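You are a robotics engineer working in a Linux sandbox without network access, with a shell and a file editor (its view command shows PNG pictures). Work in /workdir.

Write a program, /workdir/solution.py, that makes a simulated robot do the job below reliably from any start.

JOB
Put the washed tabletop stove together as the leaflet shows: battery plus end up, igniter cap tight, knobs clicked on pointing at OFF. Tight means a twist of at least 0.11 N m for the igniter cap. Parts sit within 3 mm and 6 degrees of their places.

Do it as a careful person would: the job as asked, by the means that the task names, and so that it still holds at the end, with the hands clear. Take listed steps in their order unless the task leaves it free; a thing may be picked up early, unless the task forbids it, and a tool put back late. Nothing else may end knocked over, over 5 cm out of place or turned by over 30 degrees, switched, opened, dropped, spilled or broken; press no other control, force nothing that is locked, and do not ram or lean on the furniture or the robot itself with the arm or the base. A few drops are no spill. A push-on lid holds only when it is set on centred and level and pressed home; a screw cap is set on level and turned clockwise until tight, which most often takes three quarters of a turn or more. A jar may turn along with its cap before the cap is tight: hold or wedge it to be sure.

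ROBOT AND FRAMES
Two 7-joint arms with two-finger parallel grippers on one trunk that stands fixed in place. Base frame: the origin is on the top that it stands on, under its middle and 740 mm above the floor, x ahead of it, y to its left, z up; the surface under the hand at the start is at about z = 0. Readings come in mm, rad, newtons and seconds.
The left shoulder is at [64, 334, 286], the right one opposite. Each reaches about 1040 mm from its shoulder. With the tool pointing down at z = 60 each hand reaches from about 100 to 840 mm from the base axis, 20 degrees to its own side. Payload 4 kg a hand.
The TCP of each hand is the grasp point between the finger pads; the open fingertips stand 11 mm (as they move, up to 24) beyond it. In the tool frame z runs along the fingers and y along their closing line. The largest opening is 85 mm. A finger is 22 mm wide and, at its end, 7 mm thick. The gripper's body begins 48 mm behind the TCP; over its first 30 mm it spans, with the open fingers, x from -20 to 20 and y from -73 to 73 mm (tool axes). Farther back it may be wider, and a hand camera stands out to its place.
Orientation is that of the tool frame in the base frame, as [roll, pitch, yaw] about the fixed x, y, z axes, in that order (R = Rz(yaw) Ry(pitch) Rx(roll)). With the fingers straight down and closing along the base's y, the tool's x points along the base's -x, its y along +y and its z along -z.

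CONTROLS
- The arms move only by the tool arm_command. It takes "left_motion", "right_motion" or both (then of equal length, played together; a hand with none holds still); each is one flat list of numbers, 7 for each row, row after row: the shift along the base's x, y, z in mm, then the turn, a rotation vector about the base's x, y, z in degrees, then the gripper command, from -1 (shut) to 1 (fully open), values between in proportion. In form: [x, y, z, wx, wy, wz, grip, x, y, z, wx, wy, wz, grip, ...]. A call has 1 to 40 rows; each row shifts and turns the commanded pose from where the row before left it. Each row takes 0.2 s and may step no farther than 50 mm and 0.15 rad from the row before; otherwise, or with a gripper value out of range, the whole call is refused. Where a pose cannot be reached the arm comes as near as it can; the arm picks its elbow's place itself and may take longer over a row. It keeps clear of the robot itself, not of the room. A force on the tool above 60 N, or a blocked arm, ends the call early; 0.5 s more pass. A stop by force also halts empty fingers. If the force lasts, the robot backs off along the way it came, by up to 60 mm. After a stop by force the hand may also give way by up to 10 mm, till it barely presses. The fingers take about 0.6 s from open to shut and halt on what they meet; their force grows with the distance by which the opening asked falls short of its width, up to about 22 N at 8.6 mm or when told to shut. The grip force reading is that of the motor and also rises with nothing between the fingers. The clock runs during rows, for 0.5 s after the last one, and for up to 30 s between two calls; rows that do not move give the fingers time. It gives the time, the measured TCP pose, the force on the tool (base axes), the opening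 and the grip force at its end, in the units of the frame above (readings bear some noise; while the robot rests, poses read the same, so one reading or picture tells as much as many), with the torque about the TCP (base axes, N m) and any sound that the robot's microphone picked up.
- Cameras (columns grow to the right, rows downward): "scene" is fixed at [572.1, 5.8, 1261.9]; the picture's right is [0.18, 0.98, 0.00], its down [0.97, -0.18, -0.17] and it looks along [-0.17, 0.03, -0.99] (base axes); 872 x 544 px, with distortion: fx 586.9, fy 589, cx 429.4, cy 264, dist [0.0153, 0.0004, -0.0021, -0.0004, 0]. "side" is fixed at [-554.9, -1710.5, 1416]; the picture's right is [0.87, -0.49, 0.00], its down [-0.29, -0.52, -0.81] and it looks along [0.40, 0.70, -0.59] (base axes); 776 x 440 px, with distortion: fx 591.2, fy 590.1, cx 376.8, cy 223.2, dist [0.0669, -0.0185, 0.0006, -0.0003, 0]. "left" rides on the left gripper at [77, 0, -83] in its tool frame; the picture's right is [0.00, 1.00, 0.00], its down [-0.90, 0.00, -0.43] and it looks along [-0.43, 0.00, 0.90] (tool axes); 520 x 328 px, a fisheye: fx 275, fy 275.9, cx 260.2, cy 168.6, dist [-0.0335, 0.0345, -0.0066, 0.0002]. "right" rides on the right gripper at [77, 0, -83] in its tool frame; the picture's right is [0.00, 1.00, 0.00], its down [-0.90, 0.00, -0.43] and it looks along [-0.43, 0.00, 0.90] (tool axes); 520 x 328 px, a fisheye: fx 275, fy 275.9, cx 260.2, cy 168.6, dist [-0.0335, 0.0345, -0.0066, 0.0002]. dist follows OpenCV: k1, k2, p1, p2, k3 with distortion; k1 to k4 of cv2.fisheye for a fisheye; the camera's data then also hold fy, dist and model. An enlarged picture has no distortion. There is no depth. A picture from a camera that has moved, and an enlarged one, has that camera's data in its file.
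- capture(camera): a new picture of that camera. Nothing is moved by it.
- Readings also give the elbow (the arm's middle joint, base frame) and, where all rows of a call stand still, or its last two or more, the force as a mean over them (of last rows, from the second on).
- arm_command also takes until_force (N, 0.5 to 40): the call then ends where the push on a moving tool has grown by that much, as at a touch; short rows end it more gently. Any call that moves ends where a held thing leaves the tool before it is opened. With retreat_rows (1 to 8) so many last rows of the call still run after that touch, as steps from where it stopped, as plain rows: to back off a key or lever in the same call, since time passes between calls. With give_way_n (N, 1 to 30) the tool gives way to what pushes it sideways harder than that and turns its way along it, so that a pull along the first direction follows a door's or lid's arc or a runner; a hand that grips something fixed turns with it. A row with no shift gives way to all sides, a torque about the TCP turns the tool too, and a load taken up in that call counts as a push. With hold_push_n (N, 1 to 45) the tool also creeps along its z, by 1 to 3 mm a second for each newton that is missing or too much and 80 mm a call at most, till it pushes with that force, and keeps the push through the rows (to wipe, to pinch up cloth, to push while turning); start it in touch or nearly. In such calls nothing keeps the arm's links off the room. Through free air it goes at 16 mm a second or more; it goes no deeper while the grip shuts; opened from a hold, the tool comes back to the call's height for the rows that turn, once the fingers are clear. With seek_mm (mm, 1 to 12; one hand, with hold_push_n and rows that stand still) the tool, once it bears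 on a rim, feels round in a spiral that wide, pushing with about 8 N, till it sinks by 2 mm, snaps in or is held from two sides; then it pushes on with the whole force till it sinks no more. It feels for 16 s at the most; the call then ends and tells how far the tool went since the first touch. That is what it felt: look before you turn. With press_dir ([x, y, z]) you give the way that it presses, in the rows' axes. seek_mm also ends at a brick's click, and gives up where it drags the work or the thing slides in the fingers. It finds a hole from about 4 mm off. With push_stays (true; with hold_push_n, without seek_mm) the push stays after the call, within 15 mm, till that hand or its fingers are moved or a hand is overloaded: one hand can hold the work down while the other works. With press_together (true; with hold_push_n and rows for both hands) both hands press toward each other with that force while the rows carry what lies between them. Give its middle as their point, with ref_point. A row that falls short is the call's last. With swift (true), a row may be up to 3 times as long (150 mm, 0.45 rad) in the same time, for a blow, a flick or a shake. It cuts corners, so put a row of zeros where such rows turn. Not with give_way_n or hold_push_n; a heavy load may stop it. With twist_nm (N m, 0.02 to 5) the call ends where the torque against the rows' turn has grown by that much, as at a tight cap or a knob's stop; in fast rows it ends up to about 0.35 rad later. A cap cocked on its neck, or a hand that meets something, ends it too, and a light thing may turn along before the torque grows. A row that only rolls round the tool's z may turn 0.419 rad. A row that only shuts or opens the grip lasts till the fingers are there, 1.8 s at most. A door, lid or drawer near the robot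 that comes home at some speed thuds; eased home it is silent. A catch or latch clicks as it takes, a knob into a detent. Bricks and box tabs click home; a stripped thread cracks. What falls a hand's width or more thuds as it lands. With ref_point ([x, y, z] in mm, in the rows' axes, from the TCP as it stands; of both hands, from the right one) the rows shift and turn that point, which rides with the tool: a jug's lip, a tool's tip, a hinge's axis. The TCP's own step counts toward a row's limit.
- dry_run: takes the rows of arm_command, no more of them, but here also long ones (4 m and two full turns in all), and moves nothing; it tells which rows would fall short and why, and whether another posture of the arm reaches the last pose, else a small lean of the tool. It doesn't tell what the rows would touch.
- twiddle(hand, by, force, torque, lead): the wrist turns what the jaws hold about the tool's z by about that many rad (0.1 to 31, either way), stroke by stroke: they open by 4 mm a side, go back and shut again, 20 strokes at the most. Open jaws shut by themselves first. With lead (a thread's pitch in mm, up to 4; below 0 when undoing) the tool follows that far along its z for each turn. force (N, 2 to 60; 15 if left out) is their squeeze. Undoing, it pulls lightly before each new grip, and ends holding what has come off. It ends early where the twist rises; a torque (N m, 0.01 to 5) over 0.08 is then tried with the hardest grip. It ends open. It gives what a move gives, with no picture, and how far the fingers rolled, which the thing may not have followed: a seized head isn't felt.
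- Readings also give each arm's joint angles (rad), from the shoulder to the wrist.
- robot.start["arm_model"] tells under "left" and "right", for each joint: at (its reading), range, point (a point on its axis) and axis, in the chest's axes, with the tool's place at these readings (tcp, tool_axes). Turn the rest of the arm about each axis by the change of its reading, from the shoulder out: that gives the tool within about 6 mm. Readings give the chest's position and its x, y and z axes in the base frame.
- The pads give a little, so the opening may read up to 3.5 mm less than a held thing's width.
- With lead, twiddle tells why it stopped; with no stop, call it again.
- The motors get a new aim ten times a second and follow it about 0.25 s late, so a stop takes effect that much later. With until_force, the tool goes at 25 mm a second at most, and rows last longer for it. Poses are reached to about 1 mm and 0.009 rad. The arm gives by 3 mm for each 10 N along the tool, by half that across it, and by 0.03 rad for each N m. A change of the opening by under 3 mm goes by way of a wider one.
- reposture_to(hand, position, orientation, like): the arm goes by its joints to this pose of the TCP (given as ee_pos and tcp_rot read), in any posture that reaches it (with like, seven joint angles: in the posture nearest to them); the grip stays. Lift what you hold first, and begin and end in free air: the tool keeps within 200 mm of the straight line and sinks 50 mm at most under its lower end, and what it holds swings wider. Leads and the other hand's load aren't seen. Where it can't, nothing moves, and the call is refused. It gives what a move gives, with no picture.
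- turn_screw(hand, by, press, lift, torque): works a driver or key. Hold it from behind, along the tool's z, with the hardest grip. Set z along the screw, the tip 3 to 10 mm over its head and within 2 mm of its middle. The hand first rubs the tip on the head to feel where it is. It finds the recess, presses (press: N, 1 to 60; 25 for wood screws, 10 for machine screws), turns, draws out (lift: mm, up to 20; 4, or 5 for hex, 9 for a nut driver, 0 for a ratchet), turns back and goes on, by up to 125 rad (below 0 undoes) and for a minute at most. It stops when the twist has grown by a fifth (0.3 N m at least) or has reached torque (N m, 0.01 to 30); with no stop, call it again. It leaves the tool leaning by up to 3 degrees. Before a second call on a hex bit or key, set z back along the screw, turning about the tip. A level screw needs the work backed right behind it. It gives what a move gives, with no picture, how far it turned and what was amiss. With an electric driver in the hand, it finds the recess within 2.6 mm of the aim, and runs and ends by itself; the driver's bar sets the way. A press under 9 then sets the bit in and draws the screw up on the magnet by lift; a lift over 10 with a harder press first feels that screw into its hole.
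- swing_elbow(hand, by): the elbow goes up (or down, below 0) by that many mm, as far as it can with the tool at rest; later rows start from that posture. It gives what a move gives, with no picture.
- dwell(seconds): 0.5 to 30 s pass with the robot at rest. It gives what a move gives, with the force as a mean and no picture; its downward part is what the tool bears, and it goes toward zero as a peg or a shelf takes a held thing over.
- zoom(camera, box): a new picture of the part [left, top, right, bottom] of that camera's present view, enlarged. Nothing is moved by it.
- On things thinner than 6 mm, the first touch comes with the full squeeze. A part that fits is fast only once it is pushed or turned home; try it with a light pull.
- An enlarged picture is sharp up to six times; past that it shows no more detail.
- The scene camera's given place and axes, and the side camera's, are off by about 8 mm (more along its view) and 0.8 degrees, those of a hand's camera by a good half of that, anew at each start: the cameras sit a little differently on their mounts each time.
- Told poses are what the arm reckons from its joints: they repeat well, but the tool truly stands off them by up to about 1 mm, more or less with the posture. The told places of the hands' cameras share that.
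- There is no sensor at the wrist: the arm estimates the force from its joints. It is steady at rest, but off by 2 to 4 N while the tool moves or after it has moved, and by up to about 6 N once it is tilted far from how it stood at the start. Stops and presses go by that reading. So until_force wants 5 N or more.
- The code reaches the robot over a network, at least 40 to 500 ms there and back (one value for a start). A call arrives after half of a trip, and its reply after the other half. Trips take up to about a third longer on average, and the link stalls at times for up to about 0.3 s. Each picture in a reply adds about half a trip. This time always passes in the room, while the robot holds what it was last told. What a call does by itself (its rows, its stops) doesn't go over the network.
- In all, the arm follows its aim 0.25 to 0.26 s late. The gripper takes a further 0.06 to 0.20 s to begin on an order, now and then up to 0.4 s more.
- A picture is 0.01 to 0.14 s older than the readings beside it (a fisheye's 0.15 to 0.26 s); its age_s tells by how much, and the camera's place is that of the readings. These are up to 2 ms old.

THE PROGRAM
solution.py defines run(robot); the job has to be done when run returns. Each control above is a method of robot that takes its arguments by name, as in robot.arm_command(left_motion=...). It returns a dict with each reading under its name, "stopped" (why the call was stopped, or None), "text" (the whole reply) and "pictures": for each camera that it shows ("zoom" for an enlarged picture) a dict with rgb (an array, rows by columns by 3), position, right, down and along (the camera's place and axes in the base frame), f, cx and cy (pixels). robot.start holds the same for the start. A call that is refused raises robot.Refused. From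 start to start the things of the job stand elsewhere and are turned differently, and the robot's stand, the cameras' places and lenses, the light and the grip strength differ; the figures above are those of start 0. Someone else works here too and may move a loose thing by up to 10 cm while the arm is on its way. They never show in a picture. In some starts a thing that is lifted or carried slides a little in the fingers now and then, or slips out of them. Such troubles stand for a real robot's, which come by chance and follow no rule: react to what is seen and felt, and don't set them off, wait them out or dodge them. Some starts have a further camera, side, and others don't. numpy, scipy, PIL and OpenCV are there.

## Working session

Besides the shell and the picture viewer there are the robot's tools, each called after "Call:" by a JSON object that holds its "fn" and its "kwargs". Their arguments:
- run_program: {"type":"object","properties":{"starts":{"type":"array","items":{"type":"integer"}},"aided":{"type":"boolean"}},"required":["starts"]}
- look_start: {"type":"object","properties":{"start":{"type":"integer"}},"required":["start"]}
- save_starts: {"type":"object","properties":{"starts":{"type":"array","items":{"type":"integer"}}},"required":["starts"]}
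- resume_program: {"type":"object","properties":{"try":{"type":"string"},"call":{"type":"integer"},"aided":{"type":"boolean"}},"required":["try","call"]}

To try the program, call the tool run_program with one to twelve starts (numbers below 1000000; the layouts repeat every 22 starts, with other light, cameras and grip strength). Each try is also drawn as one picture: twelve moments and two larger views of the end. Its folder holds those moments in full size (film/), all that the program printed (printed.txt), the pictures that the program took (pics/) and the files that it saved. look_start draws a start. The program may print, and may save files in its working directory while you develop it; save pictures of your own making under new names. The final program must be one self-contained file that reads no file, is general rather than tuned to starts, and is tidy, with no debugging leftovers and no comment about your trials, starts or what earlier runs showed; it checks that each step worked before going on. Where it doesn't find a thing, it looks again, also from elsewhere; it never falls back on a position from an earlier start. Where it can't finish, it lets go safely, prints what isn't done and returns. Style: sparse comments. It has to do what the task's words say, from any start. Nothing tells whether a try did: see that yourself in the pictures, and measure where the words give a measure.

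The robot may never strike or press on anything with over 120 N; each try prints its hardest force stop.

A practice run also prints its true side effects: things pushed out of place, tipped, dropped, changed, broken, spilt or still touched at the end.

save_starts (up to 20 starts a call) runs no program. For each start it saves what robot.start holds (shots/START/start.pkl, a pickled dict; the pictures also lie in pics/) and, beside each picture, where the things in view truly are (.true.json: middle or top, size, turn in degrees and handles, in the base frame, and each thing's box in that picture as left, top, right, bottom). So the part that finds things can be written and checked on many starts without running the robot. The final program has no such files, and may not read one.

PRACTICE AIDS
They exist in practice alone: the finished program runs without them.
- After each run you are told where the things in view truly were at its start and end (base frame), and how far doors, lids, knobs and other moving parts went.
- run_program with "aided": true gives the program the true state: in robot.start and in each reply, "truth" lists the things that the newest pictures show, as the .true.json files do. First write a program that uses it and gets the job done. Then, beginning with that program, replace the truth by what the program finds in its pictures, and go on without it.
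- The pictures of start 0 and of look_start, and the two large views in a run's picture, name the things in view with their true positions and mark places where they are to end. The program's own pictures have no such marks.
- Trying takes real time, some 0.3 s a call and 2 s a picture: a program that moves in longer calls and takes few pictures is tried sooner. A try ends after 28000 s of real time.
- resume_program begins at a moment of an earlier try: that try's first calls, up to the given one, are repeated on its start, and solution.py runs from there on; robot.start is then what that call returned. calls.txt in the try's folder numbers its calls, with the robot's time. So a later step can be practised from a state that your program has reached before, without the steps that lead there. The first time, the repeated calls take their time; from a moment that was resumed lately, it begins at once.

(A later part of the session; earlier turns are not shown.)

```bash
cd /workdir; cat dev/p5_job.py
```

```text
# ---------------------------------------------------------------- the job

Part = namedtuple('Part', 'width spare tip period entry')
Grasp = namedtuple('Grasp', 'tool opening cost')
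Plan = namedtuple('Plan', 'cost arm part grasp goal')
Hold = namedtuple('Hold', 'arm part grip')

# Width between the pads, spare opening, height of the fingertips, turn that changes nothing, way down onto the seat.
PARTS = {
    'drip pan': Part(5, 12, 6, 0, 26), 'burner head': Part(52, 12, 7, 360, 20), 'flame ring': Part(50, 12, 2.5, 0, 7),
    'burner cap': Part(52, 12, 3, 0, 8), 'pan support': Part(6, 14, 48, 90, 48), 'wok ring': Part(9, 14, 5, 90, 10),
    'battery': Part(14, 16, 36, 0, 38), 'igniter cap': Part(32, 12, 11, 0, 18), 'bezel': Part(46, 12, 2, 0, 20),
    'knob': Part(9, 14, 15, 360, 12),
}
STEPS = [(kind, shift(*spot, z)) for kind, spots, z in (
    ('drip pan', BURNERS[::-1], DECK), ('burner head', BURNERS, 73), ('flame ring', BURNERS, 93),
    ('burner cap', BURNERS, 100), ('pan support', BURNERS[::-1], DECK), ('wok ring', BURNERS[:1], 120),
    ('battery', [TUBE], 52), ('igniter cap', [TUBE], 79.4), ('bezel', STEMS, DECK), ('knob', STEMS, 77.5),
) for spot in spots]
HOVER = 65
THREAD_PITCH, THREAD_LENGTH, TIGHT = 2, 6, 0.11


def grip_frames(kind):
    """Where on an upright part the fingers can close; x points to the camera's side."""
    if kind == 'drip pan':
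        return [turn('z', a) @ shift(60) @ turn('z', side) for a in range(0, 360, 20) for side in (90, -90)]
    if kind == 'wok ring':
        return [turn('z', a + b) @ shift(56) @ turn('z', side) for a in AXES for b in (-22, 22) for side in (90, -90)]
    if kind == 'pan support':
        return [turn('z', a) @ shift(43) @ turn('z', side) for a in DIAGONALS for side in (0, 180)]
    if kind == 'knob':
        return [turn('z', a) for a in (90, -90)]
    return [turn('z', a) for a in range(0, 360, 15) if kind != 'burner head' or abs(wrap(a, 180)) > 35]


def grasps(part):
    """Tool poses in the part's frame. The hand may lean about its closing line."""
    rule, lying = PARTS[part.kind], abs(part.pose[2, 2]) < 0.5
    if lying:
        x, y, _ = carried(part.pose, [0, 0, 0.7 * part.shape.height])
        low = max(1.5, part.middle()[2] - 6)
        frames = [inv(part.pose) @ shift(x, y, low) @ turn('z', bearing(part.pose[:3, 2]) + a) for a in (0, 180)]
    else:
        flip = shift(z=part.shape.height) @ DOWN if part.pose[2, 2] < 0 else shift()
        frames = [flip @ frame @ shift(z=rule.tip) for frame in grip_frames(part.kind)]
    leans = (0, 12, -12, 22, -22, 32, -32, 42, -42) if part.pose[2, 2] > 0.5 else (0, 45, -45, 55, -35, 62)
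    options = []
    for lean, spare in product(leans, (rule.spare, 5)):
        corner = -8 * np.clip(lean / 35, -1, 1)
        hand = (shift(z=3 + (8 - abs(corner)) * np.sin(np.radians(abs(lean)))) @ turn('y', -lean) @ DOWN
                @ shift(-corner, 0, 3 - tip_length(rule.width)))
        cost = abs(lean) / 35 + (rule.spare - spare) / 16
        options += [Grasp(frame @ hand, rule.width + spare, cost) for frame in frames]
    return options


def alike(pose, period):
    return [pose @ turn('z', a) for a in range(0, 360, period or 15)]


def nearest_alike(pose, period, reference):
    angle = step_between(shift(), inv(pose) @ reference)[5]
    return pose @ turn('z', angle - wrap(angle, period) if period else angle)


class Job(Workplace):
    def __init__(self, robot):
        super().__init__(robot)
        self.plan, self.held, self.source, self.failed = None, None, None, []

    def loose(self):
        return [t for t in self.room.things if t.kind in PARTS and not t.fitted]

    def effort(self, arm, tool, opening, part):
        """How awkward it is to have the hand there and to leave upwards; infinite where it cannot be."""
        strain = max(arm.strain(tool), arm.strain(shift(z=0.7 * HOVER) @ tool))
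        if strain > 1:
            return np.inf
        balls = carried(tool, hand_balls(opening))
        body, links = balls[balls[:, 3] > 14] + [0, 0, 0, 2], arm.link_balls(arm.posture(tool)) + [0, 0, 0, 8]
        gap = min(self.room.gap(np.vstack([balls, *(body + [0, 0, z, 0] for z in (0, 30, 60))]), [part]),
                  self.room.gap(np.vstack([links, body]), among=self.room.tall_things(arm)),
                  (body[:, 2] - body[:, 3]).min())
        return np.inf if gap < 0 else strain ** 2 + 1.5 * ramp(gap, 6, 0) ** 2 + 0.04 * abs(arm.posture(tool)[6])

    def plans(self, part, goals, upright=False):
        """Ways to bring the part to one of the goals (pose, cost), the easiest first."""
        known, plans = {}, []

        def effort(arm, tool, opening):
            key = arm, opening, np.round(tool + 0.0013, 2).tobytes()
            if key not in known:
                known[key] = self.effort(arm, tool, opening, part)
            return known[key]

        for arm, grasp in product(self.calibrated, sorted(grasps(part), key=lambda g: g.cost)):
            if len(plans) > 12 and grasp.cost > min(plan.cost for plan in plans) + 0.3:
                continue
            cost = grasp.cost + effort(arm, part.pose @ grasp.tool, grasp.opening) + 0.3 * sum(
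                old.arm is arm and norm(step_between(old.grasp.tool, grasp.tool)) < 25 for old in self.failed)
            if cost < np.inf:
                release = PARTS[part.kind].width + 6
                ends = [(extra + effort(arm, goal @ grasp.tool, release), goal) for goal, extra in goals
                        if tilt_of(goal @ grasp.tool) > (175 if upright else 133)]
                plans += [Plan(cost + extra, arm, part, grasp, goal)
                          for extra, goal in sorted(ends, key=lambda end: end[0])[:2] if extra < np.inf]
        return sorted(plans, key=lambda plan: plan.cost)

    def rehearsed(self, plans):
        """The first plan whose carrying part has a free way."""
        for plan in plans[:40]:
            arm, part, rule = plan.arm, plan.part, PARTS[plan.part.kind]
            start = part.pose @ plan.grasp.tool
            balls = np.vstack([hand_balls(rule.width), load_balls(part.shape, inv(plan.grasp.tool))])
            if plan_route(self.room, arm, arm.posture(start), start,
                          shift(z=rule.entry + 15) @ plan.goal @ plan.grasp.tool, balls, [part]):
                return plan
        return None

    def seat_plans(self, part, seat):
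        goals = [(goal, 0) for goal in alike(self.stove.pose @ seat, PARTS[part.kind].period)]
        if part.kind == 'battery':
            goals = [(shift(z=z) @ goal, z / 30) for goal, _ in goals for z in (6, 13, 20)]
        if part.kind == 'igniter cap':
            goals = [(shift(z=THREAD_LENGTH) @ goal, 0) for goal, _ in goals]
        return self.plans(part, goals, upright=part.kind in ('knob', 'igniter cap'))

    def free_spots(self, part):
        """Roomy places on the table, within the area where the parts were found."""
        room = np.min([t.distance(CELLS + [0, 0, z]) for z in (0, 60, 150) for t in
                       (self.room.mast, self.room.pillars, *self.room.things)], 0) - part.shape.reach
        inside = np.array([cv2.pointPolygonTest(self.area, (x, y), True) for x, y, _ in CELLS])
        reach = np.min([abs(norm(CELLS[:, :2] - arm.shoulder[:2], axis=1) - 420) for arm in self.calibrated], 0)
        cost = ramp(room, 50, 15) + reach / 150 + abs(CELLS[:, 1]) / 400
        spots = []
        for i in np.argsort(cost):
            if room[i] > 15 and inside[i] > 10 and all(norm(CELLS[i, :2] - spot[:2, 3]) > 80 for spot in spots):
                spots.append(shift(*CELLS[i, :2]))
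        return spots[:6]

    def relay_plan(self, part, seat=None):
        """A way to set the part down where it can be taken again for its seat."""
        for spot in self.free_spots(part):
            goals = [(goal, 0) for goal in alike(spot, 30)]
            if part.pose[2, 2] < -0.5:
                goals = [(goal @ shift(-25, 0, 7) @ turn('y', 90), 0) for goal, _ in goals]
            elif seat is not None:
                turns = goals if PARTS[part.kind].period == 360 else goals[:1]
                onward = [self.seat_plans(Thing(part.kind, goal), seat)[:1] for goal, _ in turns]
                goals = [(goal, plans[0].cost) for (goal, _), plans in zip(goals, onward * 12) if plans]
            plan = self.rehearsed(self.plans(part, goals))
            if plan:
                return plan
        return None

    def next_move(self, kind, seat):
        """A plan and whether it ends on the seat; if not, it shifts the part or a neighbour that is in the way."""
        parts = [t for t in self.loose() if t.kind == kind]
        parts = [t for t in parts if t.middle()[2] > DECK] or parts
        plans = sorted((plan for part in parts for plan in self.seat_plans(part, seat)), key=lambda plan: plan.cost)
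        plan = self.rehearsed(plans)
        if plan:
            return plan, True
        for part in parts:
            neighbours = sorted((t for t in self.loose() if t is not part), key=lambda t: t.distance(part.middle()))
            for other in [part] + [t for t in neighbours[:2] if t.distance(part.middle()) < part.shape.reach + 40]:
                plan = self.relay_plan(other, seat if other is part else None)
                if plan:
                    return plan, False
        raise Trouble(f'no hand can get at the {kind}')

    def near(self, part, distance):
        return [t for t in self.room.things if t is not part and t.kind != 'leaflet'
                and t.distance(part.middle()) < part.shape.reach + distance]

    def spot_again(self, view, thing, reach):
        """Updates the thing's pose from a close view; False if it isn't there."""
        if thing.middle()[2] > DECK:
            found = find(view, thing.kind, [thing.pose], reach, 1, self.near(thing, 60), (3, 3, 3, 4, 4, 10))
        else:
            found = self.find_loose(view, thing.kind, thing.middle(), reach, others=self.near(thing, 150))
        if not found or found[0].score < 0.42:
            return False
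        period = PARTS[thing.kind].period if thing.kind in PARTS else 0
        thing.pose = nearest_alike(found[0].pose, period, thing.pose)
        return True

    def raised(self, arm, tool, height):
        return next((shift(z=z) @ tool for z in np.linspace(height, 0, 8) if arm.strain(shift(z=z) @ tool) < 1.1), tool)

    def pick(self, plan):
        """Takes the part up; False if it lies so differently that a new plan is needed."""
        _, arm, part, grasp, _ = plan
        rule, expected = PARTS[part.kind], part.pose
        arm.width = grasp.opening
        self.travel(arm, self.raised(arm, part.pose @ grasp.tool, HOVER))
        view = self.cameras[arm].look(surroundings(part, 28))
        if not self.spot_again(view, part, 22):
            raise Trouble(f'the {part.kind} is no longer where it was')
        for other in self.near(part, 35):
            if other.kind != 'stove' and not other.fitted and view.inside(other.middle()):
                self.spot_again(view, other, 6)
        tool = part.pose @ grasp.tool
        if abs(step_between(expected, part.pose)).max() > 12 or self.effort(arm, tool, grasp.opening, part) == np.inf:
            return False
        arm.glide(shift(z=max(30, part.shape.height - rule.tip + 5)) @ tool, mm=20, rest=1)
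        arm.glide(tool, mm=5, until_force=8)
        if arm.tool[2, 3] > tool[2, 3] + 2.5:
            raise Trouble(f'the fingers met something at the {part.kind}')
        arm.grip(0)
        if abs(arm.opening - rule.width) > 3.5:
            arm.grip(grasp.opening)
            raise Trouble(f'the fingers missed the {part.kind}')
        self.held, self.source = Hold(arm, part, inv(arm.tool) @ part.pose), part.pose
        if part.middle()[2] < DECK:
            arm.glide(shift(z=24) @ arm.tool, mm=12)
        elif arm.glide(shift(z=rule.entry + 8) @ arm.tool, mm=5, until_force=10):
            self.let_go()
            raise Trouble(f'the {part.kind} does not come off the stove')
        self.check_hold()
        return True

    def check_hold(self):
        arm, part, grip = self.held
        part.pose = arm.tool @ grip
        if arm.opening < max(2, PARTS[part.kind].width - 12):
            self.held = None
            raise Trouble(f'the {part.kind} slipped out of the fingers')

    def sight_load(self, view):
        """Measures how the part lies in the fingers, where it may have slid."""
        arm, part, grip = self.held
        part.pose = arm.tool @ grip
        pads = arm.tool @ shift(z=tip_length(arm.opening) - 6)
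        slid = [pads @ shift(x, 0, z) @ turn('y', pitch) @ inv(pads) @ part.pose
                for x, z, pitch in product(np.arange(-12, 12.1, 1.5), np.arange(-4.5, 12.1, 1.5), range(-24, 25, 3))]
        edges = view.own_edges(part)
        edges = moved_edges(inv(part.pose), edges[view.in_sight(edges[:, :3])])
        options = []
        for pose in [part.pose, *best_poses(view, slid, edges[::len(edges) // 120 + 1], blur=0.7)[:12:4]]:
            option = Thing(part.kind, pose)
            fit([view], [option], (2, 0.5, 1.5, 1, 2, 3) if options else (0.7, 0.5, 0.4, 0.5, 0.6, 3), 2.5, frame=pads)
            option.score = appraise(view, option) + (0 if options else 0.04)
            options.append(option)
        best = max(options, key=lambda option: option.score)
        if best.score < 0.35:
            raise Trouble(f'the {part.kind} does not lie in the fingers as it should')
        part.pose = best.pose
        self.held = Hold(arm, part, inv(arm.tool) @ part.pose)

    def sight_stove(self, view, part):
        """The stove's pose as this view has it, which cancels the arm's own small error there."""
        group = [Thing(t.kind, t.pose) for t in (self.stove, *(t for t in self.room.things if t.fitted))]
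        fit([view], group, (0.7, 0.7, 0.3, 0.01, 0.01, 0.05), 1.8, [part])
        return group[0].pose

    def lower(self, tool, entry):
        """Lowers the held part till it bears; gives how far the hand stays above the tool pose."""
        arm = self.held.arm
        arm.glide(shift(z=entry + 4) @ tool, mm=12, rest=2)
        self.check_hold()
        arm.glide(shift(z=entry + 1) @ tool, shift(z=-2) @ tool, mm=4.5, until_force=8)
        self.check_hold()
        return arm.tool[2, 3] - tool[2, 3]

    def set_down(self, goal):
        arm, part, grip = self.held
        self.travel(arm, self.raised(arm, shift(z=15) @ goal @ inv(grip), 25), part)
        self.check_hold()
        with suppress(Trouble):
            self.sight_load(self.cameras[arm].look(surroundings(part, 15)))
        self.lower(goal @ inv(self.held.grip), 20)
        self.let_go()
        part.pose = goal

    def set_on_seat(self, goal):
        arm, part, grip = self.held
        rule = PARTS[part.kind]
        allowed = 6 if part.kind == 'knob' else 1.8
        self.travel(arm, self.raised(arm, shift(z=rule.entry + 8) @ goal @ inv(grip), 17), part)
        for feeling in (0, 3, 4):
            self.check_hold()
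            view = self.cameras[arm].look(np.vstack([surroundings(part, 12), surroundings(Thing(part.kind, goal), 22)]))
            self.sight_load(view)
            seen = self.sight_stove(view, part) @ inv(self.stove.pose) @ goal
            tool = nearest_alike(seen, rule.period, part.pose) @ inv(self.held.grip)
            if self.lower(tool, rule.entry) > allowed and feeling:
                arm.rows([np.zeros(6)] * 3, hold_push_n=9, seek_mm=feeling, press_dir=[0, 0, -1])
                self.check_hold()
            if arm.tool[2, 3] - tool[2, 3] < allowed:
                return
            arm.glide(self.raised(arm, shift(z=rule.entry + 8) @ tool, 10), mm=8, rest=2)
        raise Trouble(f'the {part.kind} does not go down onto its seat')

    def let_go(self):
        arm, part, grip = self.held
        part.pose, self.held = arm.tool @ grip, None
        arm.grip(max(arm.opening, PARTS[part.kind].width + 7))
        arm.glide(shift(z=15) @ arm.tool, self.raised(arm, arm.tool, HOVER), mm=25, rest=2)

    def click_on(self, arm):
        """Pushes the knob home till it is heard to snap on, or holds against a light pull."""
        for force in (10, 16, 24):
            heard = arm.readings['heard']
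            arm.glide(shift(z=-force * 1.5) @ arm.tool, mm=2, until_force=force)
            if 'snap' in f"{heard} {arm.readings['heard']}":
                return
            home = arm.tool
            arm.glide(shift(z=3) @ home, rest=2)
            if arm.tool[2, 3] < home[2, 3] + 1.2:
                return
        raise Trouble('the knob does not click on')

    def twist_borne(self, arm):
        """Turns the cap on with the hardest grip; gives the twist at which the pads slide round it."""
        arm.grip(0)
        twists = []
        for _ in range(9):
            arm.roll(4)
            twists.append(arm.reading('wrist_torque')[2])
        arm.grip(arm.opening + 12)
        return np.mean(twists[2:])

    def screw_on(self, arm):
        start, last_joint, turned = arm.tool, min(arm.joints[6], 2.0), 0
        for _ in range(3):
            arm.call('twiddle', hand=arm.name, by=22, force=15, torque=0.2, lead=THREAD_PITCH)
            arm.width = arm.opening
            turned += arm.readings['fingers rolled'] / (2 * np.pi)
            if turned > 0.75 * THREAD_LENGTH / THREAD_PITCH:
                arm.roll(np.degrees(last_joint - arm.joints[6]))
                arm.glide(pose_of(start[:3, 3] - [0, 0, THREAD_LENGTH], arm.tool[:3, :3]))
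                if self.twist_borne(arm) > 1.4 * TIGHT:
                    return
        arm.call('twiddle', hand=arm.name, by=-25, force=20, lead=-THREAD_PITCH)
        arm.grip(0)
        raise Trouble('the igniter cap does not screw down tight')

    def is_seated(self, view, part, seat):
        home = nearest_alike(self.sight_stove(view, part) @ seat, PARTS[part.kind].period, part.pose)
        others, options = self.near(part, 60), [Thing(part.kind, home), Thing(part.kind, part.pose)]
        for option in options:
            fit([view], [option], (1, 1, 1, 1.5, 1.5, 5), 2, others)
            option.score = appraise(view, option, others)
        best = options[options[1].score > options[0].score + 0.05]
        part.pose = best.pose
        off = step_between(home, best.pose)
        return best.score > 0.4 and norm(off[:3]) < 2.2 and norm(off[3:5]) < 3.5 and (
            abs(off[5]) < 4.5 or not PARTS[part.kind].period)

    def attempt(self, kind, seat):
        """Makes one move towards seating a part of that kind; tells whether one is seated."""
        if kind in self.missing():
            self.unseen[:] = True
            if not self.survey(lambda: kind not in self.missing()):
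                raise Trouble(f'a {kind} is not to be seen')
        self.plan, final = self.next_move(kind, seat)
        _, arm, part, _, goal = self.plan
        if not self.pick(self.plan):
            return False
        if not final:
            self.set_down(goal)
            return False
        self.set_on_seat(goal)
        fasten = {'knob': self.click_on, 'igniter cap': self.screw_on}.get(kind)
        if fasten:
            fasten(arm)
        self.let_go()
        if self.is_seated(self.cameras[arm].look(surroundings(part, 25)), part, seat) or fasten:
            part.pose = nearest_alike(self.stove.pose @ seat, PARTS[kind].period, part.pose)
            part.fitted, part.score = True, 9
        return part.fitted

    def recover(self):
        """Brings the hand clear and empty, and looks afresh at what lies under it."""
        if not self.plan:
            return
        _, arm, part, _, _ = self.plan
        self.failed.append(self.plan)
        if self.held:
            with suppress(Trouble):
                self.check_hold()
        if self.held:
            arm.glide(self.raised(arm, arm.tool, 30), mm=8, until_force=12)
            self.set_down(self.source if self.source[2, 3] < 60 else self.free_spots(part)[0] @ turn('z', yaw_of(part.pose)))
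        arm.glide(self.raised(arm, arm.tool, max(20, 200 - arm.tool[2, 3])), mm=25)
        arm.width = 85
        arm.rows([np.zeros(6)] * 4)
        if part in self.room.things:
            self.room.things.remove(part)
        self.take_in(self.cameras[arm].zoom((0, 0), self.cameras[arm].size), 0.6)

    def fit_part(self, kind, seat):
        self.failed = []
        for _ in range(8):
            self.plan = None
            try:
                if self.attempt(kind, seat):
                    return
            except (Trouble, self.robot.Refused) as trouble:
                print(f'Trying again: {trouble}.')
                self.recover()
        raise Trouble(f'the {kind} could not be fitted')

    def withdraw(self):
        if self.held:
            with suppress(Trouble):
                self.held.arm.glide(shift(z=25 - self.held.arm.tool[2, 3]) @ self.held.arm.tool, mm=5, until_force=6)
            self.let_go()
        for arm in self.arms:
            arm.glide(self.raised(arm, arm.tool, max(0, 230 - arm.tool[2, 3])), mm=25)

    def work(self):
        steps = list(STEPS)
        try:
            self.find_everything()
            while steps:
                self.fit_part(*steps[0])
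                steps.pop(0)
        except (Trouble, self.robot.Refused) as trouble:
            print(f'Giving up: {trouble}. Not fitted: {", ".join(kind for kind, _ in steps)}.')
        self.withdraw()


def run(robot):
    Job(robot).work()
```

```bash
cd /workdir; cat dev/harness.py; cat dev/build.sh; cat dev/mock.py; cat dev/plan_test.py; cat dev/pt.sh; cat dev/resume.py; cat dev/vt.py
```

```text
# ================================================================ DEV HARNESS
import pickle, time, traceback, base64, re
np.set_printoptions(precision=1, suppress=True, linewidth=200)
NAMES = {'tabletop stove': 'stove', 'knob bezel': 'bezel', 'stove knob': 'knob'}
LOG = []; OFFLINE = False
def log(*a, show=False):
    line = '%3d %5.0f ' % (TAP.n, TAP.t) + ' '.join(str(x) for x in a)
    LOG.append(line)
    if show or OFFLINE: print(line)
def desc(t): return '%s %s y%.1f t%.1f s%.2f' % (t.kind, t.pose[:3, 3].round(1), yaw_of(t.pose), tilt_of(t.pose), t.score)
class Tap:
    def __init__(s, robot):
        s.r, s.start, s.Refused = robot, robot.start, robot.Refused
        s.tape, s.cases, s.states, s.n, s.npic, s.t, s.truth = [], [], {}, 0, 0, 0, []
    def __getattr__(s, name):
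        def f(**k):
            try: rep = getattr(s.r, name)(**k)
            except s.r.Refused as e:
                s.n += 1; s.tape.append((name, k, str(e))); log('REFUSED', name, e, show=True); raise
            s.n += 1
            light = dict(rep)
            light['pictures'] = {c: {a: b for a, b in p.items() if a != 'rgb'} for c, p in (rep.get('pictures') or {}).items()}
            s.tape.append((name, k, light))
            if name in ('zoom', 'capture'):
                s.npic += 1; s.truth = rep.get('truth') or []
            elif 'time_s' in rep:
                s.t = rep['time_s']
                h = k.get('hand') or ('left' if 'left_motion' in k else 'right')
                extra = [l for l in rep['text'].split('\n') if not re.match(r'(time_s|left_|right_|chest|truth|\w+ joints allow)', l) and l.strip()]
                opts = {a: b for a, b in k.items() if 'motion' not in a and a not in ('hand', 'position', 'orientation', 'like')}
                log('   ', name if name != 'arm_command' else '%dr' % (len(k[h + '_motion']) // 7), h[0].upper(), opts or '', np.array(rep[h + '_ee_pos']),
                    'F', np.array(rep[h + '_contact_force']), 'Tz %.2f' % rep[h + '_wrist_torque'][2], 'op', rep[h + '_opening'],
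                    ('STOP ' + rep['stopped'][:60]) if rep['stopped'] else '', ' | '.join(l for l in extra if not l.startswith('stopped'))[:400])
            return rep
        return f
    def save(s):
        if OFFLINE: return
        start = dict(s.start); start['pictures'] = {c: dict(p, rgb=p['rgb'].shape) for c, p in start.get('pictures', {}).items()}
        pickle.dump(dict(start=start, tape=s.tape, cases=s.cases, states=s.states), open('tape.pkl', 'wb'))
        open('log.txt', 'w').write('\n'.join(LOG) + '\n')
def true_of(t):
    c = [x for x in TAP.truth if NAMES.get(x['name'], x['name']) == t.kind and 'centre' in x]
    if not c: return ''
    x = min(c, key=lambda x: norm(np.array(x['centre']) - t.middle()))
    d = t.middle() - x['centre']
    return ' TRUE d%s y%s t%s z%s' % (d.round(1), x.get('yaw'), x.get('tilt'), x.get('foot_top_z')) if norm(d) < 45 else ''
_view_init = View.__init__
def _vi(s, camera, picture, holder, fingers=(), balls=()):
    _view_init(s, camera, picture, holder, fingers, balls); s.index = TAP.npic - 1
    s.opening = camera.arm.opening if camera.arm else None
View.__init__ = _vi
def dump_things(job): return [(t.kind, t.pose.copy(), t.score, t.fitted) for t in job.room.things]
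def state_of(job):
    return dict(things=dump_things(job), mounts={c.name: (c.mount, c.table_tone, c.f, c.centre, c.size) for c in (job.scene, *job.cameras.values())},
                calibrated=[a.name for a in job.calibrated], corner=job.room.corner, edge=job.room.right_edge, area=job.area, widths=[a.width for a in job.arms])
def restore(job, st):
    job.room.things[:] = []
    for k, p, sc, f in st['things']:
        t = Thing(k, p); t.score, t.fitted = sc, f; job.room.things.append(t)
    for c in (job.scene, *job.cameras.values()): c.mount, c.table_tone, c.f, c.centre, c.size = st['mounts'][c.name]
    job.calibrated = [a for a in job.arms if a.name in st['calibrated']]; job.room.corner = st['corner']; job.room.right_edge = st.get('edge', -500); job.area = st['area']
    job.stove = job.room.of_kind('stove')[0]
    for a, w in zip(job.arms, st['widths']): a.width = w
def traced(name, say):
    if not hasattr(Job, name): return
    old = getattr(Job, name)
    def f(job, *a, **k):
        views = [v for v in a if isinstance(v, View)]
        npic = TAP.npic
        case = dict(fn=name, n=TAP.n, state=state_of(job), readings={x: y for x, y in job.readings.items() if x not in ('pictures', 'text', 'truth')},
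                    things=[job.room.things.index(t) for t in a if isinstance(t, Thing) and t in job.room.things],
                    args=[x for x in a if isinstance(x, (int, float, np.ndarray))],
                    held=job.held and (job.held[0].name, job.room.things.index(job.held[1]), job.held[2]))
        res = 'RAISED'
        try:
            res = old(job, *a, **k); return res
        finally:
            if views or (name in ('is_seated',) and TAP.npic > npic):
                case.update(pic=views[0].index if views else npic, truth=TAP.truth); TAP.cases.append(case)
            try: log(name, say(job, res, *a), ('#%d' % views[0].index) if views else '')
            except Exception as e: log(name, 'log failed', repr(e))
    setattr(Job, name, f)
def cal(job, arm): return step_between(shift(77, 0, -83) @ turn('y', -25.45) @ turn('z', 90), job.cameras[arm].mount).round(2).tolist()
traced('take_in', lambda j, r, v, *a: '%s missing %s' % (v.camera.name, j.missing(0.7)))
traced('find_leaflet', lambda j, r: [desc(t) for t in j.room.of_kind('leaflet')])
traced('calibrate', lambda j, r, arm: '%s ok=%s %s %s%s' % (arm.name, arm in j.calibrated, cal(j, arm), desc(j.stove), true_of(j.stove)))
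traced('find_everything', lambda j, r: 'corner %s missing %s\n      ' % (j.room.corner, j.missing()) + '\n      '.join(desc(t) for t in j.room.things))
traced('next_move', lambda j, r, *a: '== %s %s cost %.2f lean %.0f open %d final %s goal %s' % (r[0].arm.name, desc(r[0].part), r[0].cost, 180 - tilt_of(r[0].part.pose @ r[0].grasp.tool), r[0].grasp.opening, r[1], r[0].goal[:3, 3]))
traced('spot_again', lambda j, r, v, t, *a: '%s %s sc %.2f%s' % (r, desc(t), appraise(v, t, j.near(t, 150)), true_of(t)))
traced('sight_load', lambda j, r, v, *a: '%s %s sc %.2f t%.1f slid %s%s' % (r or '', j.held[1].kind, appraise(v, j.held[1]), tilt_of(j.held[1].pose), step_between(inv(j.plan.grasp.tool), j.held[2]), true_of(j.held[1])))
traced('sight_stove', lambda j, r, v, *a: step_between(j.stove.pose, r).round(2).tolist())
traced('lower', lambda j, r, *a: r)
traced('is_seated', lambda j, r, v, t, seat, *a: '%s %s sc %.2f off %s%s' % (r, t.kind, appraise(v, t, j.near(t, 60)), step_between(nearest_alike(j.stove.pose @ seat, PARTS[t.kind].period, t.pose), t.pose), true_of(t)))
traced('twist_borne', lambda j, r, *a: r)
_attempt = Job.attempt
def _att(job, *a):
    TAP.states[TAP.n] = state_of(job); log('STATE', a[0])
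    try: return _attempt(job, *a)
    except Trouble as e:
        log('TROUBLE', e); raise
    finally: TAP.save()
Job.attempt = _att
_run = run
RESUME = None
def experiment(job): job.work()
def run(robot):
    global TAP
    TAP = Tap(robot); t0 = time.process_time()
    try:
        if RESUME:
            st = pickle.loads(base64.b64decode(RESUME))
            TAP.start = dict(TAP.dwell(seconds=0.5))
            TAP.start['pictures'] = {c: dict(f=1, cx=1, cy=1, rgb=np.zeros((2, 2, 3)), right=[1, 0, 0], down=[0, 1, 0], along=[0, 0, 1], position=[0, 0, 0]) for c in ('scene', 'left', 'right')}
            Job.find_everything = lambda job: restore(job, st)
        experiment(Job(TAP))
    except Exception:
        log(traceback.format_exc()[-900:], show=True)
    log('END cpu %.0f pics %d' % (time.process_time() - t0, TAP.npic), show=True)
    TAP.save()
cd /workdir; cat dev/p1_geom.py dev/p2_vision.py dev/p3_arm.py dev/p4_scene.py dev/p5_job.py > dev/clean.py
if [ -n "$1" ]; then cat dev/clean.py "$@" > solution.py; else cp dev/clean.py solution.py; fi
import sys,pickle,numpy as np,importlib.util
from scipy.spatial.transform import Rotation as Rot
sys.path.insert(0,'/workdir/dev')
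from tr import things
def load(f='/workdir/solution.py'):
    sp=importlib.util.spec_from_file_location('sol',f);m=importlib.util.module_from_spec(sp);sys.modules['sol']=m;sp.loader.exec_module(m);return m
class Mock:
    class Refused(Exception): pass
    def __init__(s,m,n):
        s.m=m;s.start=pickle.load(open(f'/workdir/shots/{n}/start.pkl','rb'));s.start['truth']=things(n)
        s.rd={k:v for k,v in s.start.items() if k!='pictures'};s.rd['text']='';s.rd['stopped']=None;s.arms={h:m.Arm(s,s.rd,h) for h in ('left','right')};s.calls=0;s.swings=0;s.repos=0
    def put(s,h,q,T):
        a=s.arms[h];s.rd[h+'_joint angles']=q*a.signs;s.rd[h+'_ee_pos']=T[:3,3];s.rd[h+'_tcp_rot']=Rot.from_matrix(T[:3,:3]).as_euler('xyz')
        if (abs(q)>[3.05,2.19,3.05,2.53,3.05,2.04,3.05]).any() or q[3]<.04: print('!!LIMIT',h,q.round(2))
        g=s.m.gap_between(s.arms['left'].balls(),s.arms['right'].balls())
        
        if g<getattr(s,'least',999): s.least=g;s.where=(h,[(x.tool[:3,3].round(),x.joints.round(1)) for x in s.arms.values()])
    def arm_command(s,left_motion=None,right_motion=None,**k):
        h='left' if left_motion else 'right';a=s.arms[h];s.calls+=1
        for r in np.reshape(left_motion or right_motion,(-1,7)):
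            assert np.linalg.norm(r[:3])<=50 and np.linalg.norm(r[3:6])<=8.59 and abs(r[6])<=1
            T=s.m.nudged(a.tool,r[:6]);s.put(h,a.follow(a.joints,T),T);s.rd['time_s']+=.2;s.rd[h+'_opening']=(r[6]+1)*42.5 or s.hold
        s.rd['time_s']+=.7;return s.rd
    def swing_elbow(s,hand,by):
        a=s.arms[hand];s.put(hand,a.posture(a.tool),a.tool);s.swings+=1;s.rd['time_s']+=2;return s.rd
    def reposture_to(s,hand,position,orientation,like):
        a=s.arms[hand];s.put(hand,np.array(like)*a.signs,s.m.pose_of(position,Rot.from_euler('xyz',orientation).as_matrix()));s.repos+=1;s.rd['time_s']+=6;return s.rd
    def zoom(s,camera,box): return dict(pictures=dict(zoom=dict(rgb=np.zeros((8,8,3),'u1'))))
if __name__=='__main__':
    m=load();m.run(Mock(m,int(sys.argv[1])))
import sys,time,numpy as np
sys.path.insert(0,'/workdir/dev')
from mock import *
m=load('/workdir/dev/clean.py');np.set_printoptions(precision=2,suppress=True,linewidth=170)
N={'tabletop stove':'stove','knob bezel':'bezel','stove knob':'knob'}
import os
EX=pickle.load(open('/workdir/dev/layouts.pkl','rb')) if os.path.exists('/workdir/dev/layouts.pkl') else {}
class V:
    def inside(s,p): return False
m.Camera.look=lambda s,p:V()
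class J(m.Job):
    def find_everything(s):
        if s.n in EX: s.room.things=[m.Thing(k,p) for k,p in EX[s.n]]
        else:
          for t in s.robot.start['truth']:
            P=m.shift(*t['centre'][:2])@m.turn('z',t['yaw'])
            if t['tilt']: P=P@m.turn('z',-90)@m.shift(-25,0,7)@m.turn('y',90)
            s.room.things.append(m.Thing(N.get(t['name'],t['name']),P))
          st=s.room.of_kind('stove')[0];back=m.carried(st.pose,st.shape.marks[:,:3])[:,0].max()
          s.room.things.append(m.Thing('leaflet',m.shift(max(back+25,520),st.pose[1,3])@m.turn('y',-60)))
        for t in s.room.things: t.score=1
        s.stove=s.room.of_kind('stove')[0];s.room.place_walls(25);s.calibrated=s.arms;s.untangle()
        s.area=m.cv2.convexHull(np.float32([t.middle()[:2] for t in s.room.things if t.kind!='leaflet']))
    def missing(s,trust=0): return []
    def spot_again(s,*a): return True
    def sight_load(s,v): pass
    def sight_stove(s,v,p): return s.stove.pose
    def is_seated(s,*a): return True
    def click_on(s,*a): pass
    def screw_on(s,*a): pass
    def check_all(s): pass
    def pick(s,plan):
        s.robot.hold=m.PARTS[plan.part.kind].width
        T=plan.part.pose@plan.grasp.tool;lean=180-m.tilt_of(T)
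        s.log.append('%s%s:%s%.1f%s%s'%('' if plan.goal[2,3]>20 else '**',plan.part.kind.split()[-1][:3],plan.arm.name[0].upper(),plan.cost,'/%d'%round(lean) if lean>1 else '','n' if plan.grasp.opening-s.robot.hold<8 else ''))
        return super().pick(plan)
for n in (map(int,sys.argv[1:]) if sys.argv[1:] else range(22)):
    r=Mock(m,n);j=J(r);j.n=n;j.log=[];t0=time.time();j.held=None;j.find_everything()
    try:
        for kind,seat in m.STEPS:
            if not [t for t in j.room.of_kind(kind) if not t.fitted]: continue
            for _ in range(4):
                if j.attempt(kind,seat): break
            else: j.log.append('FAIL')
    except m.Trouble as e: j.log.append('TROUBLE %s'%e)
    print(n,'t=%d cpu=%d repos=%d arms=%d'%(r.rd['time_s'],time.time()-t0,r.repos,r.least),' '.join(l for l in j.log if len(l)>8 or l[5:]>'0.4'),flush=True)
    if r.least<8: print(n,r.where)
cd /workdir; cat dev/p1_geom.py dev/p2_vision.py dev/p3_arm.py dev/p4_scene.py dev/p5_job.py > dev/clean.py
(timeout 550 python3 dev/plan_test.py $(seq 0 2 21) > /tmp/a.txt 2>&1 &  timeout 550 python3 dev/plan_test.py $(seq 1 2 21) > /tmp/b.txt 2>&1; wait); cat /tmp/a.txt /tmp/b.txt | sort -n -s | uniq -c | cut -c 6-
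# resume.py run call [x.py]  -> solution.py with the state embedded
import sys,pickle,base64,glob,subprocess
d=pickle.load(open(sorted(glob.glob(f'/workdir/runs/{sys.argv[1]}') or glob.glob(f'/workdir/runs/{sys.argv[1]}*'))[-1]+'/tape.pkl','rb'));n=int(sys.argv[2])
st=d['states'].get(n) or max([c for c in d['cases'] if c['n']<=n],key=lambda c:c['n'])['state']
print('states at',list(d['states']))
open('/workdir/dev/res.py','w').write('\nRESUME=%r\n'%base64.b64encode(pickle.dumps(st)))
subprocess.run(['bash','/workdir/dev/build.sh','dev/harness.py','dev/res.py',*sys.argv[3:]])
import pickle,glob,sys,time,json,os
exec(''.join(open(f'/workdir/dev/{n}.py').read() for n in ('p1_geom','p2_vision','p3_arm','p4_scene','p5_job')))
np.set_printoptions(precision=2,suppress=True,linewidth=170)
N={'tabletop stove':'stove','knob bezel':'bezel','stove knob':'knob'}
MOUNT=shift(77,0,-83)@turn('y',-25.45)@turn('z',90)
class Cam:
    def __init__(s,m=None): s.mount=shift() if m is None else m.copy(); s.table_tone=np.log(np.float32([150,108,76]));s.arm=None;s.name='x'
def told(d): return pose_of(d['position'],Rotation.from_matrix(np.array([d['right'],d['down'],d['along']]).T).as_matrix())
def jv(run,n):
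    f=f'/workdir/runs/{run}/pics/{n:03d}_zoom';d=json.load(open(f+'.json'));d['rgb']=cv2.imread(f+'.png')[...,::-1]
    return View(Cam(told(d)),d,shift())
def hv(f,cam=None):
    f=glob.glob(f+'*.png')[0][:-4];d=pickle.load(open(f+'.pkl','rb'));d['rgb']=cv2.imread(f+'.png')[...,::-1]
    tool=d['tool'] if 'tool' in d else pose_of(d['tcp'],d['Rt'])
    v=View(cam or Cam(MOUNT),d,tool,[Thing('fingers',tool,finger_shape(min(85,d['opening'])))]);v.d=d;v.name=f
    return v
def draw(v,things,others=(),k=1,gam=.7,label=True):
    im=cv2.resize(((np.clip(v.rgb,0,255)/255.)**gam*255).astype('u1'),None,fx=k,fy=k,interpolation=cv2.INTER_CUBIC)
    for t in things:
        e=v.own_edges(t);e=e[v.in_sight(e[:,:3],[o for o in others if o is not t])]
        if not len(e): continue
        al=max(1,.45*v.scale(t.middle()));o,c,_=v.edge_offsets(e,al+.5)
        for u,g in zip(v.project(e[:,:3]),(abs(o)<al)&(c>.2)):
            cv2.circle(im,tuple(np.round(((u+.5)*k-.5)*16).astype(int).tolist()),10,(0,255,0) if g else (255,0,255),-1,cv2.LINE_AA,4)
        if label: cv2.putText(im,'%s %.2f'%(t.kind.split()[-1],t.score),tuple((v.project(t.middle())*k+[15,-15]).astype(int).tolist()),0,.45,(0,255,255),1)
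    return im
def close(v,things,p,half,size=280,others=(),text=''):
    k=size/(2*half*v.scale(np.array(p)));im=draw(v,things,others,k,label=False);u=((v.project(np.array(p,float))+.5)*k).astype(int)
    im=np.pad(im,((size,size),(size,size),(0,0)))[u[1]+size//2:u[1]+size//2+size,u[0]+size//2:u[0]+size//2+size].copy()
    if im.shape[:2]!=(size,size): im=np.zeros((size,size,3),'u1')
    cv2.putText(im,text,(3,14),0,.45,(255,255,0),1);return im
def grid(ims,cols,out='/workdir/pics/m.png'):
    H=max(i.shape[0] for i in ims);W=max(i.shape[1] for i in ims);ims=[np.pad(i,((0,H-i.shape[0]),(0,W-i.shape[1]),(0,0))) for i in ims]
    while len(ims)%cols: ims.append(0*ims[0])
    cv2.imwrite(out,np.vstack([np.hstack(ims[i:i+cols]) for i in range(0,len(ims),cols)])[...,::-1])
def desc(t): return '%-12s %s yaw %.1f tilt %.1f score %.2f'%(t.kind,t.pose[:3,3].round(1),yaw_of(t.pose),tilt_of(t.pose),t.score)
class Run:
    def __init__(s,name):
        s.dir=sorted(glob.glob(f'/workdir/runs/{name}') or glob.glob(f'/workdir/runs/{name}*'))[-1];s.d=pickle.load(open(s.dir+'/tape.pkl','rb'))
        s.files=sorted(glob.glob(s.dir+'/pics/*zoom.png'),key=lambda f:int(f.split('/')[-1].split('_')[0]));s.pics=[];rd=dict(s.d['start'])
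        for i,(n,k,r) in enumerate(s.d['tape']):
            if isinstance(r,str): continue
            if n=='zoom': s.pics.append((i,k['camera'],r['pictures']['zoom'],dict(rd),r.get('truth')))
            else: rd.update(r)
        s.files=s.files[-len(s.pics):]
    def state(s,call):
        c=[(x['n'],x['state']) for x in s.d['cases']]+list(s.d['states'].items())
        return max([x for x in c if x[0]<=call+1] or c[:1],key=lambda x:x[0])[1]
    def things(s,st):
        out=[]
        for k,p,sc,f in st['things']:
            t=Thing(k,p.copy());t.score,t.fitted=sc,f;out.append(t)
        return out
    def view(s,i,st=None):
        call,cam,d,rd,truth=s.pics[i];st=st or s.state(call);c=Cam(st['mounts'][cam][0]);c.table_tone=st['mounts'][cam][1];c.name=cam
        d=dict(d,rgb=cv2.imread(s.files[i])[...,::-1]);arms=[Arm(None,rd,n) for n in ('left','right')]
        balls=np.vstack([a.balls() for a in arms if a.name!=cam])
        if cam=='scene': v=View(c,d,shift(),[],balls)
        else:
            a=arms[cam=='right'];c.arm=a;v=View(c,d,a.tool,[Thing('fingers',a.tool,finger_shape(a.opening))],balls)
        v.truth,v.things,v.rd=truth,s.things(st),rd
        return v
```

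```bash
cd /workdir; ls runs shots pics dev; grep -n "out of reach" runs/013_start4/log.txt | head -5 | cut -c1-600; head -c 1500 runs/013_start4/calls.txt
```

```text
dev:
build.sh
clean.py
crop.py
d1.py
d2.py
e1.py
e2.py
e3.py
harness.py
kin0.py
lib0.py
m1.py
m2.py
m3.py
m4.py
m5.py
meas.py
mock.py
mont.py
ov.py
p1.pkl
p1_geom.py
p2_vision.py
p3_arm.py
p4_scene.py
p5_job.py
plan_test.py
pt.sh
res.py
resume.py
t1.py
t2.py
t3.py
t4.py
tr.py
vt.py
x.py

pics:
a.png
b.png
c.png
m.png
m2.png
m3.png
ov0.png
ov1.png

runs:
002_start1
004_start0
005_start0
006_start0
007_start14
007_start2
007_start4
008_start0
009_start0
009_start13
009_start4
010_start0
011_start0
012_start0
013_start0
013_start10
013_start4

shots:
0
1
10
11
12
13
14
15
16
17
18
19
2
20
21
3
4
5
6
7
8
9
65: 42    90     22r R  [236.3 299.   95.4] F [-0.9 -0.4 -0.5] Tz -0.06 op 17.2  right hand out of reach, approached as far as the arm can: row 20 (row 20: the arm would meet the other arm; short by 16.0 mm and 0.017 rad)
72: 49   102     15r R  [232.9 314.   54.2] F [0.3 0.9 0. ] Tz 0.01 op 2.8  right hand out of reach, approached as far as the arm can: row 1 (row 1: the arm would meet the other arm; short by 27.0 mm and 0.0 rad)
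1 0.2 s zoom
2 0.6 s zoom
3 3.5 s zoom
4 4.1 s zoom
5 7.2 s zoom
6 9.3 s zoom
7 11.3 s zoom
8 12.9 s zoom
9 14.2 s zoom
10 15.8 s zoom
11 19.8 s arm_command
12 19.9 s zoom
13 23.7 s arm_command
14 23.9 s zoom
15 27.4 s arm_command
16 27.6 s zoom
17 28.4 s zoom
18 29.7 s zoom
19 33.8 s arm_command
20 42.5 s arm_command
21 43.6 s arm_command
22 43.8 s zoom
23 47.5 s arm_command
24 47.6 s zoom
25 51.1 s arm_command
26 51.3 s zoom
27 55.2 s arm_command
28 55.3 s zoom
29 56.8 s arm_command
30 58.6 s arm_command
31 59.9 s arm_command
32 61.2 s arm_command
33 64.0 s arm_command
34 67.7 s arm_command
35 67.9 s zoom
36 69.7 s arm_command
37 72.0 s arm_command
38 73.1 s arm_command
39 74.8 s arm_command
40 75.0 s zoom
41 84.8 s arm_command
42 89.6 s arm_command
43 89.8 s zoom
44 92.1 s arm_command
45 94.2 s arm_command
46 95.5 s arm_command
47 96.6 s arm_command
48 100.7 s arm_command
49 101.6 s arm_command
50 101.8 s zoom
51 111.5 s arm_command
52 120.2 s arm_command
53 121.9 s arm_command
54 124.0 s arm_command
55 124.2 s zoom
56 126.0 s arm_command
57 128.1 s arm_command
58 138.1 s arm_command
59 140.2 s arm_command
60 140.3 s zoom
61 142.2 s arm_command
62 143.8 s arm_command
63 148.6 s arm_command
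64 150.7 s arm_command
65 152.1 s arm_command
66 155.2 s arm_command
67 158.1 s arm_command
68 159.3 s arm_command
69 160.8 s arm_command
70 161.9 s arm_command
71 162.8 s arm_command
```

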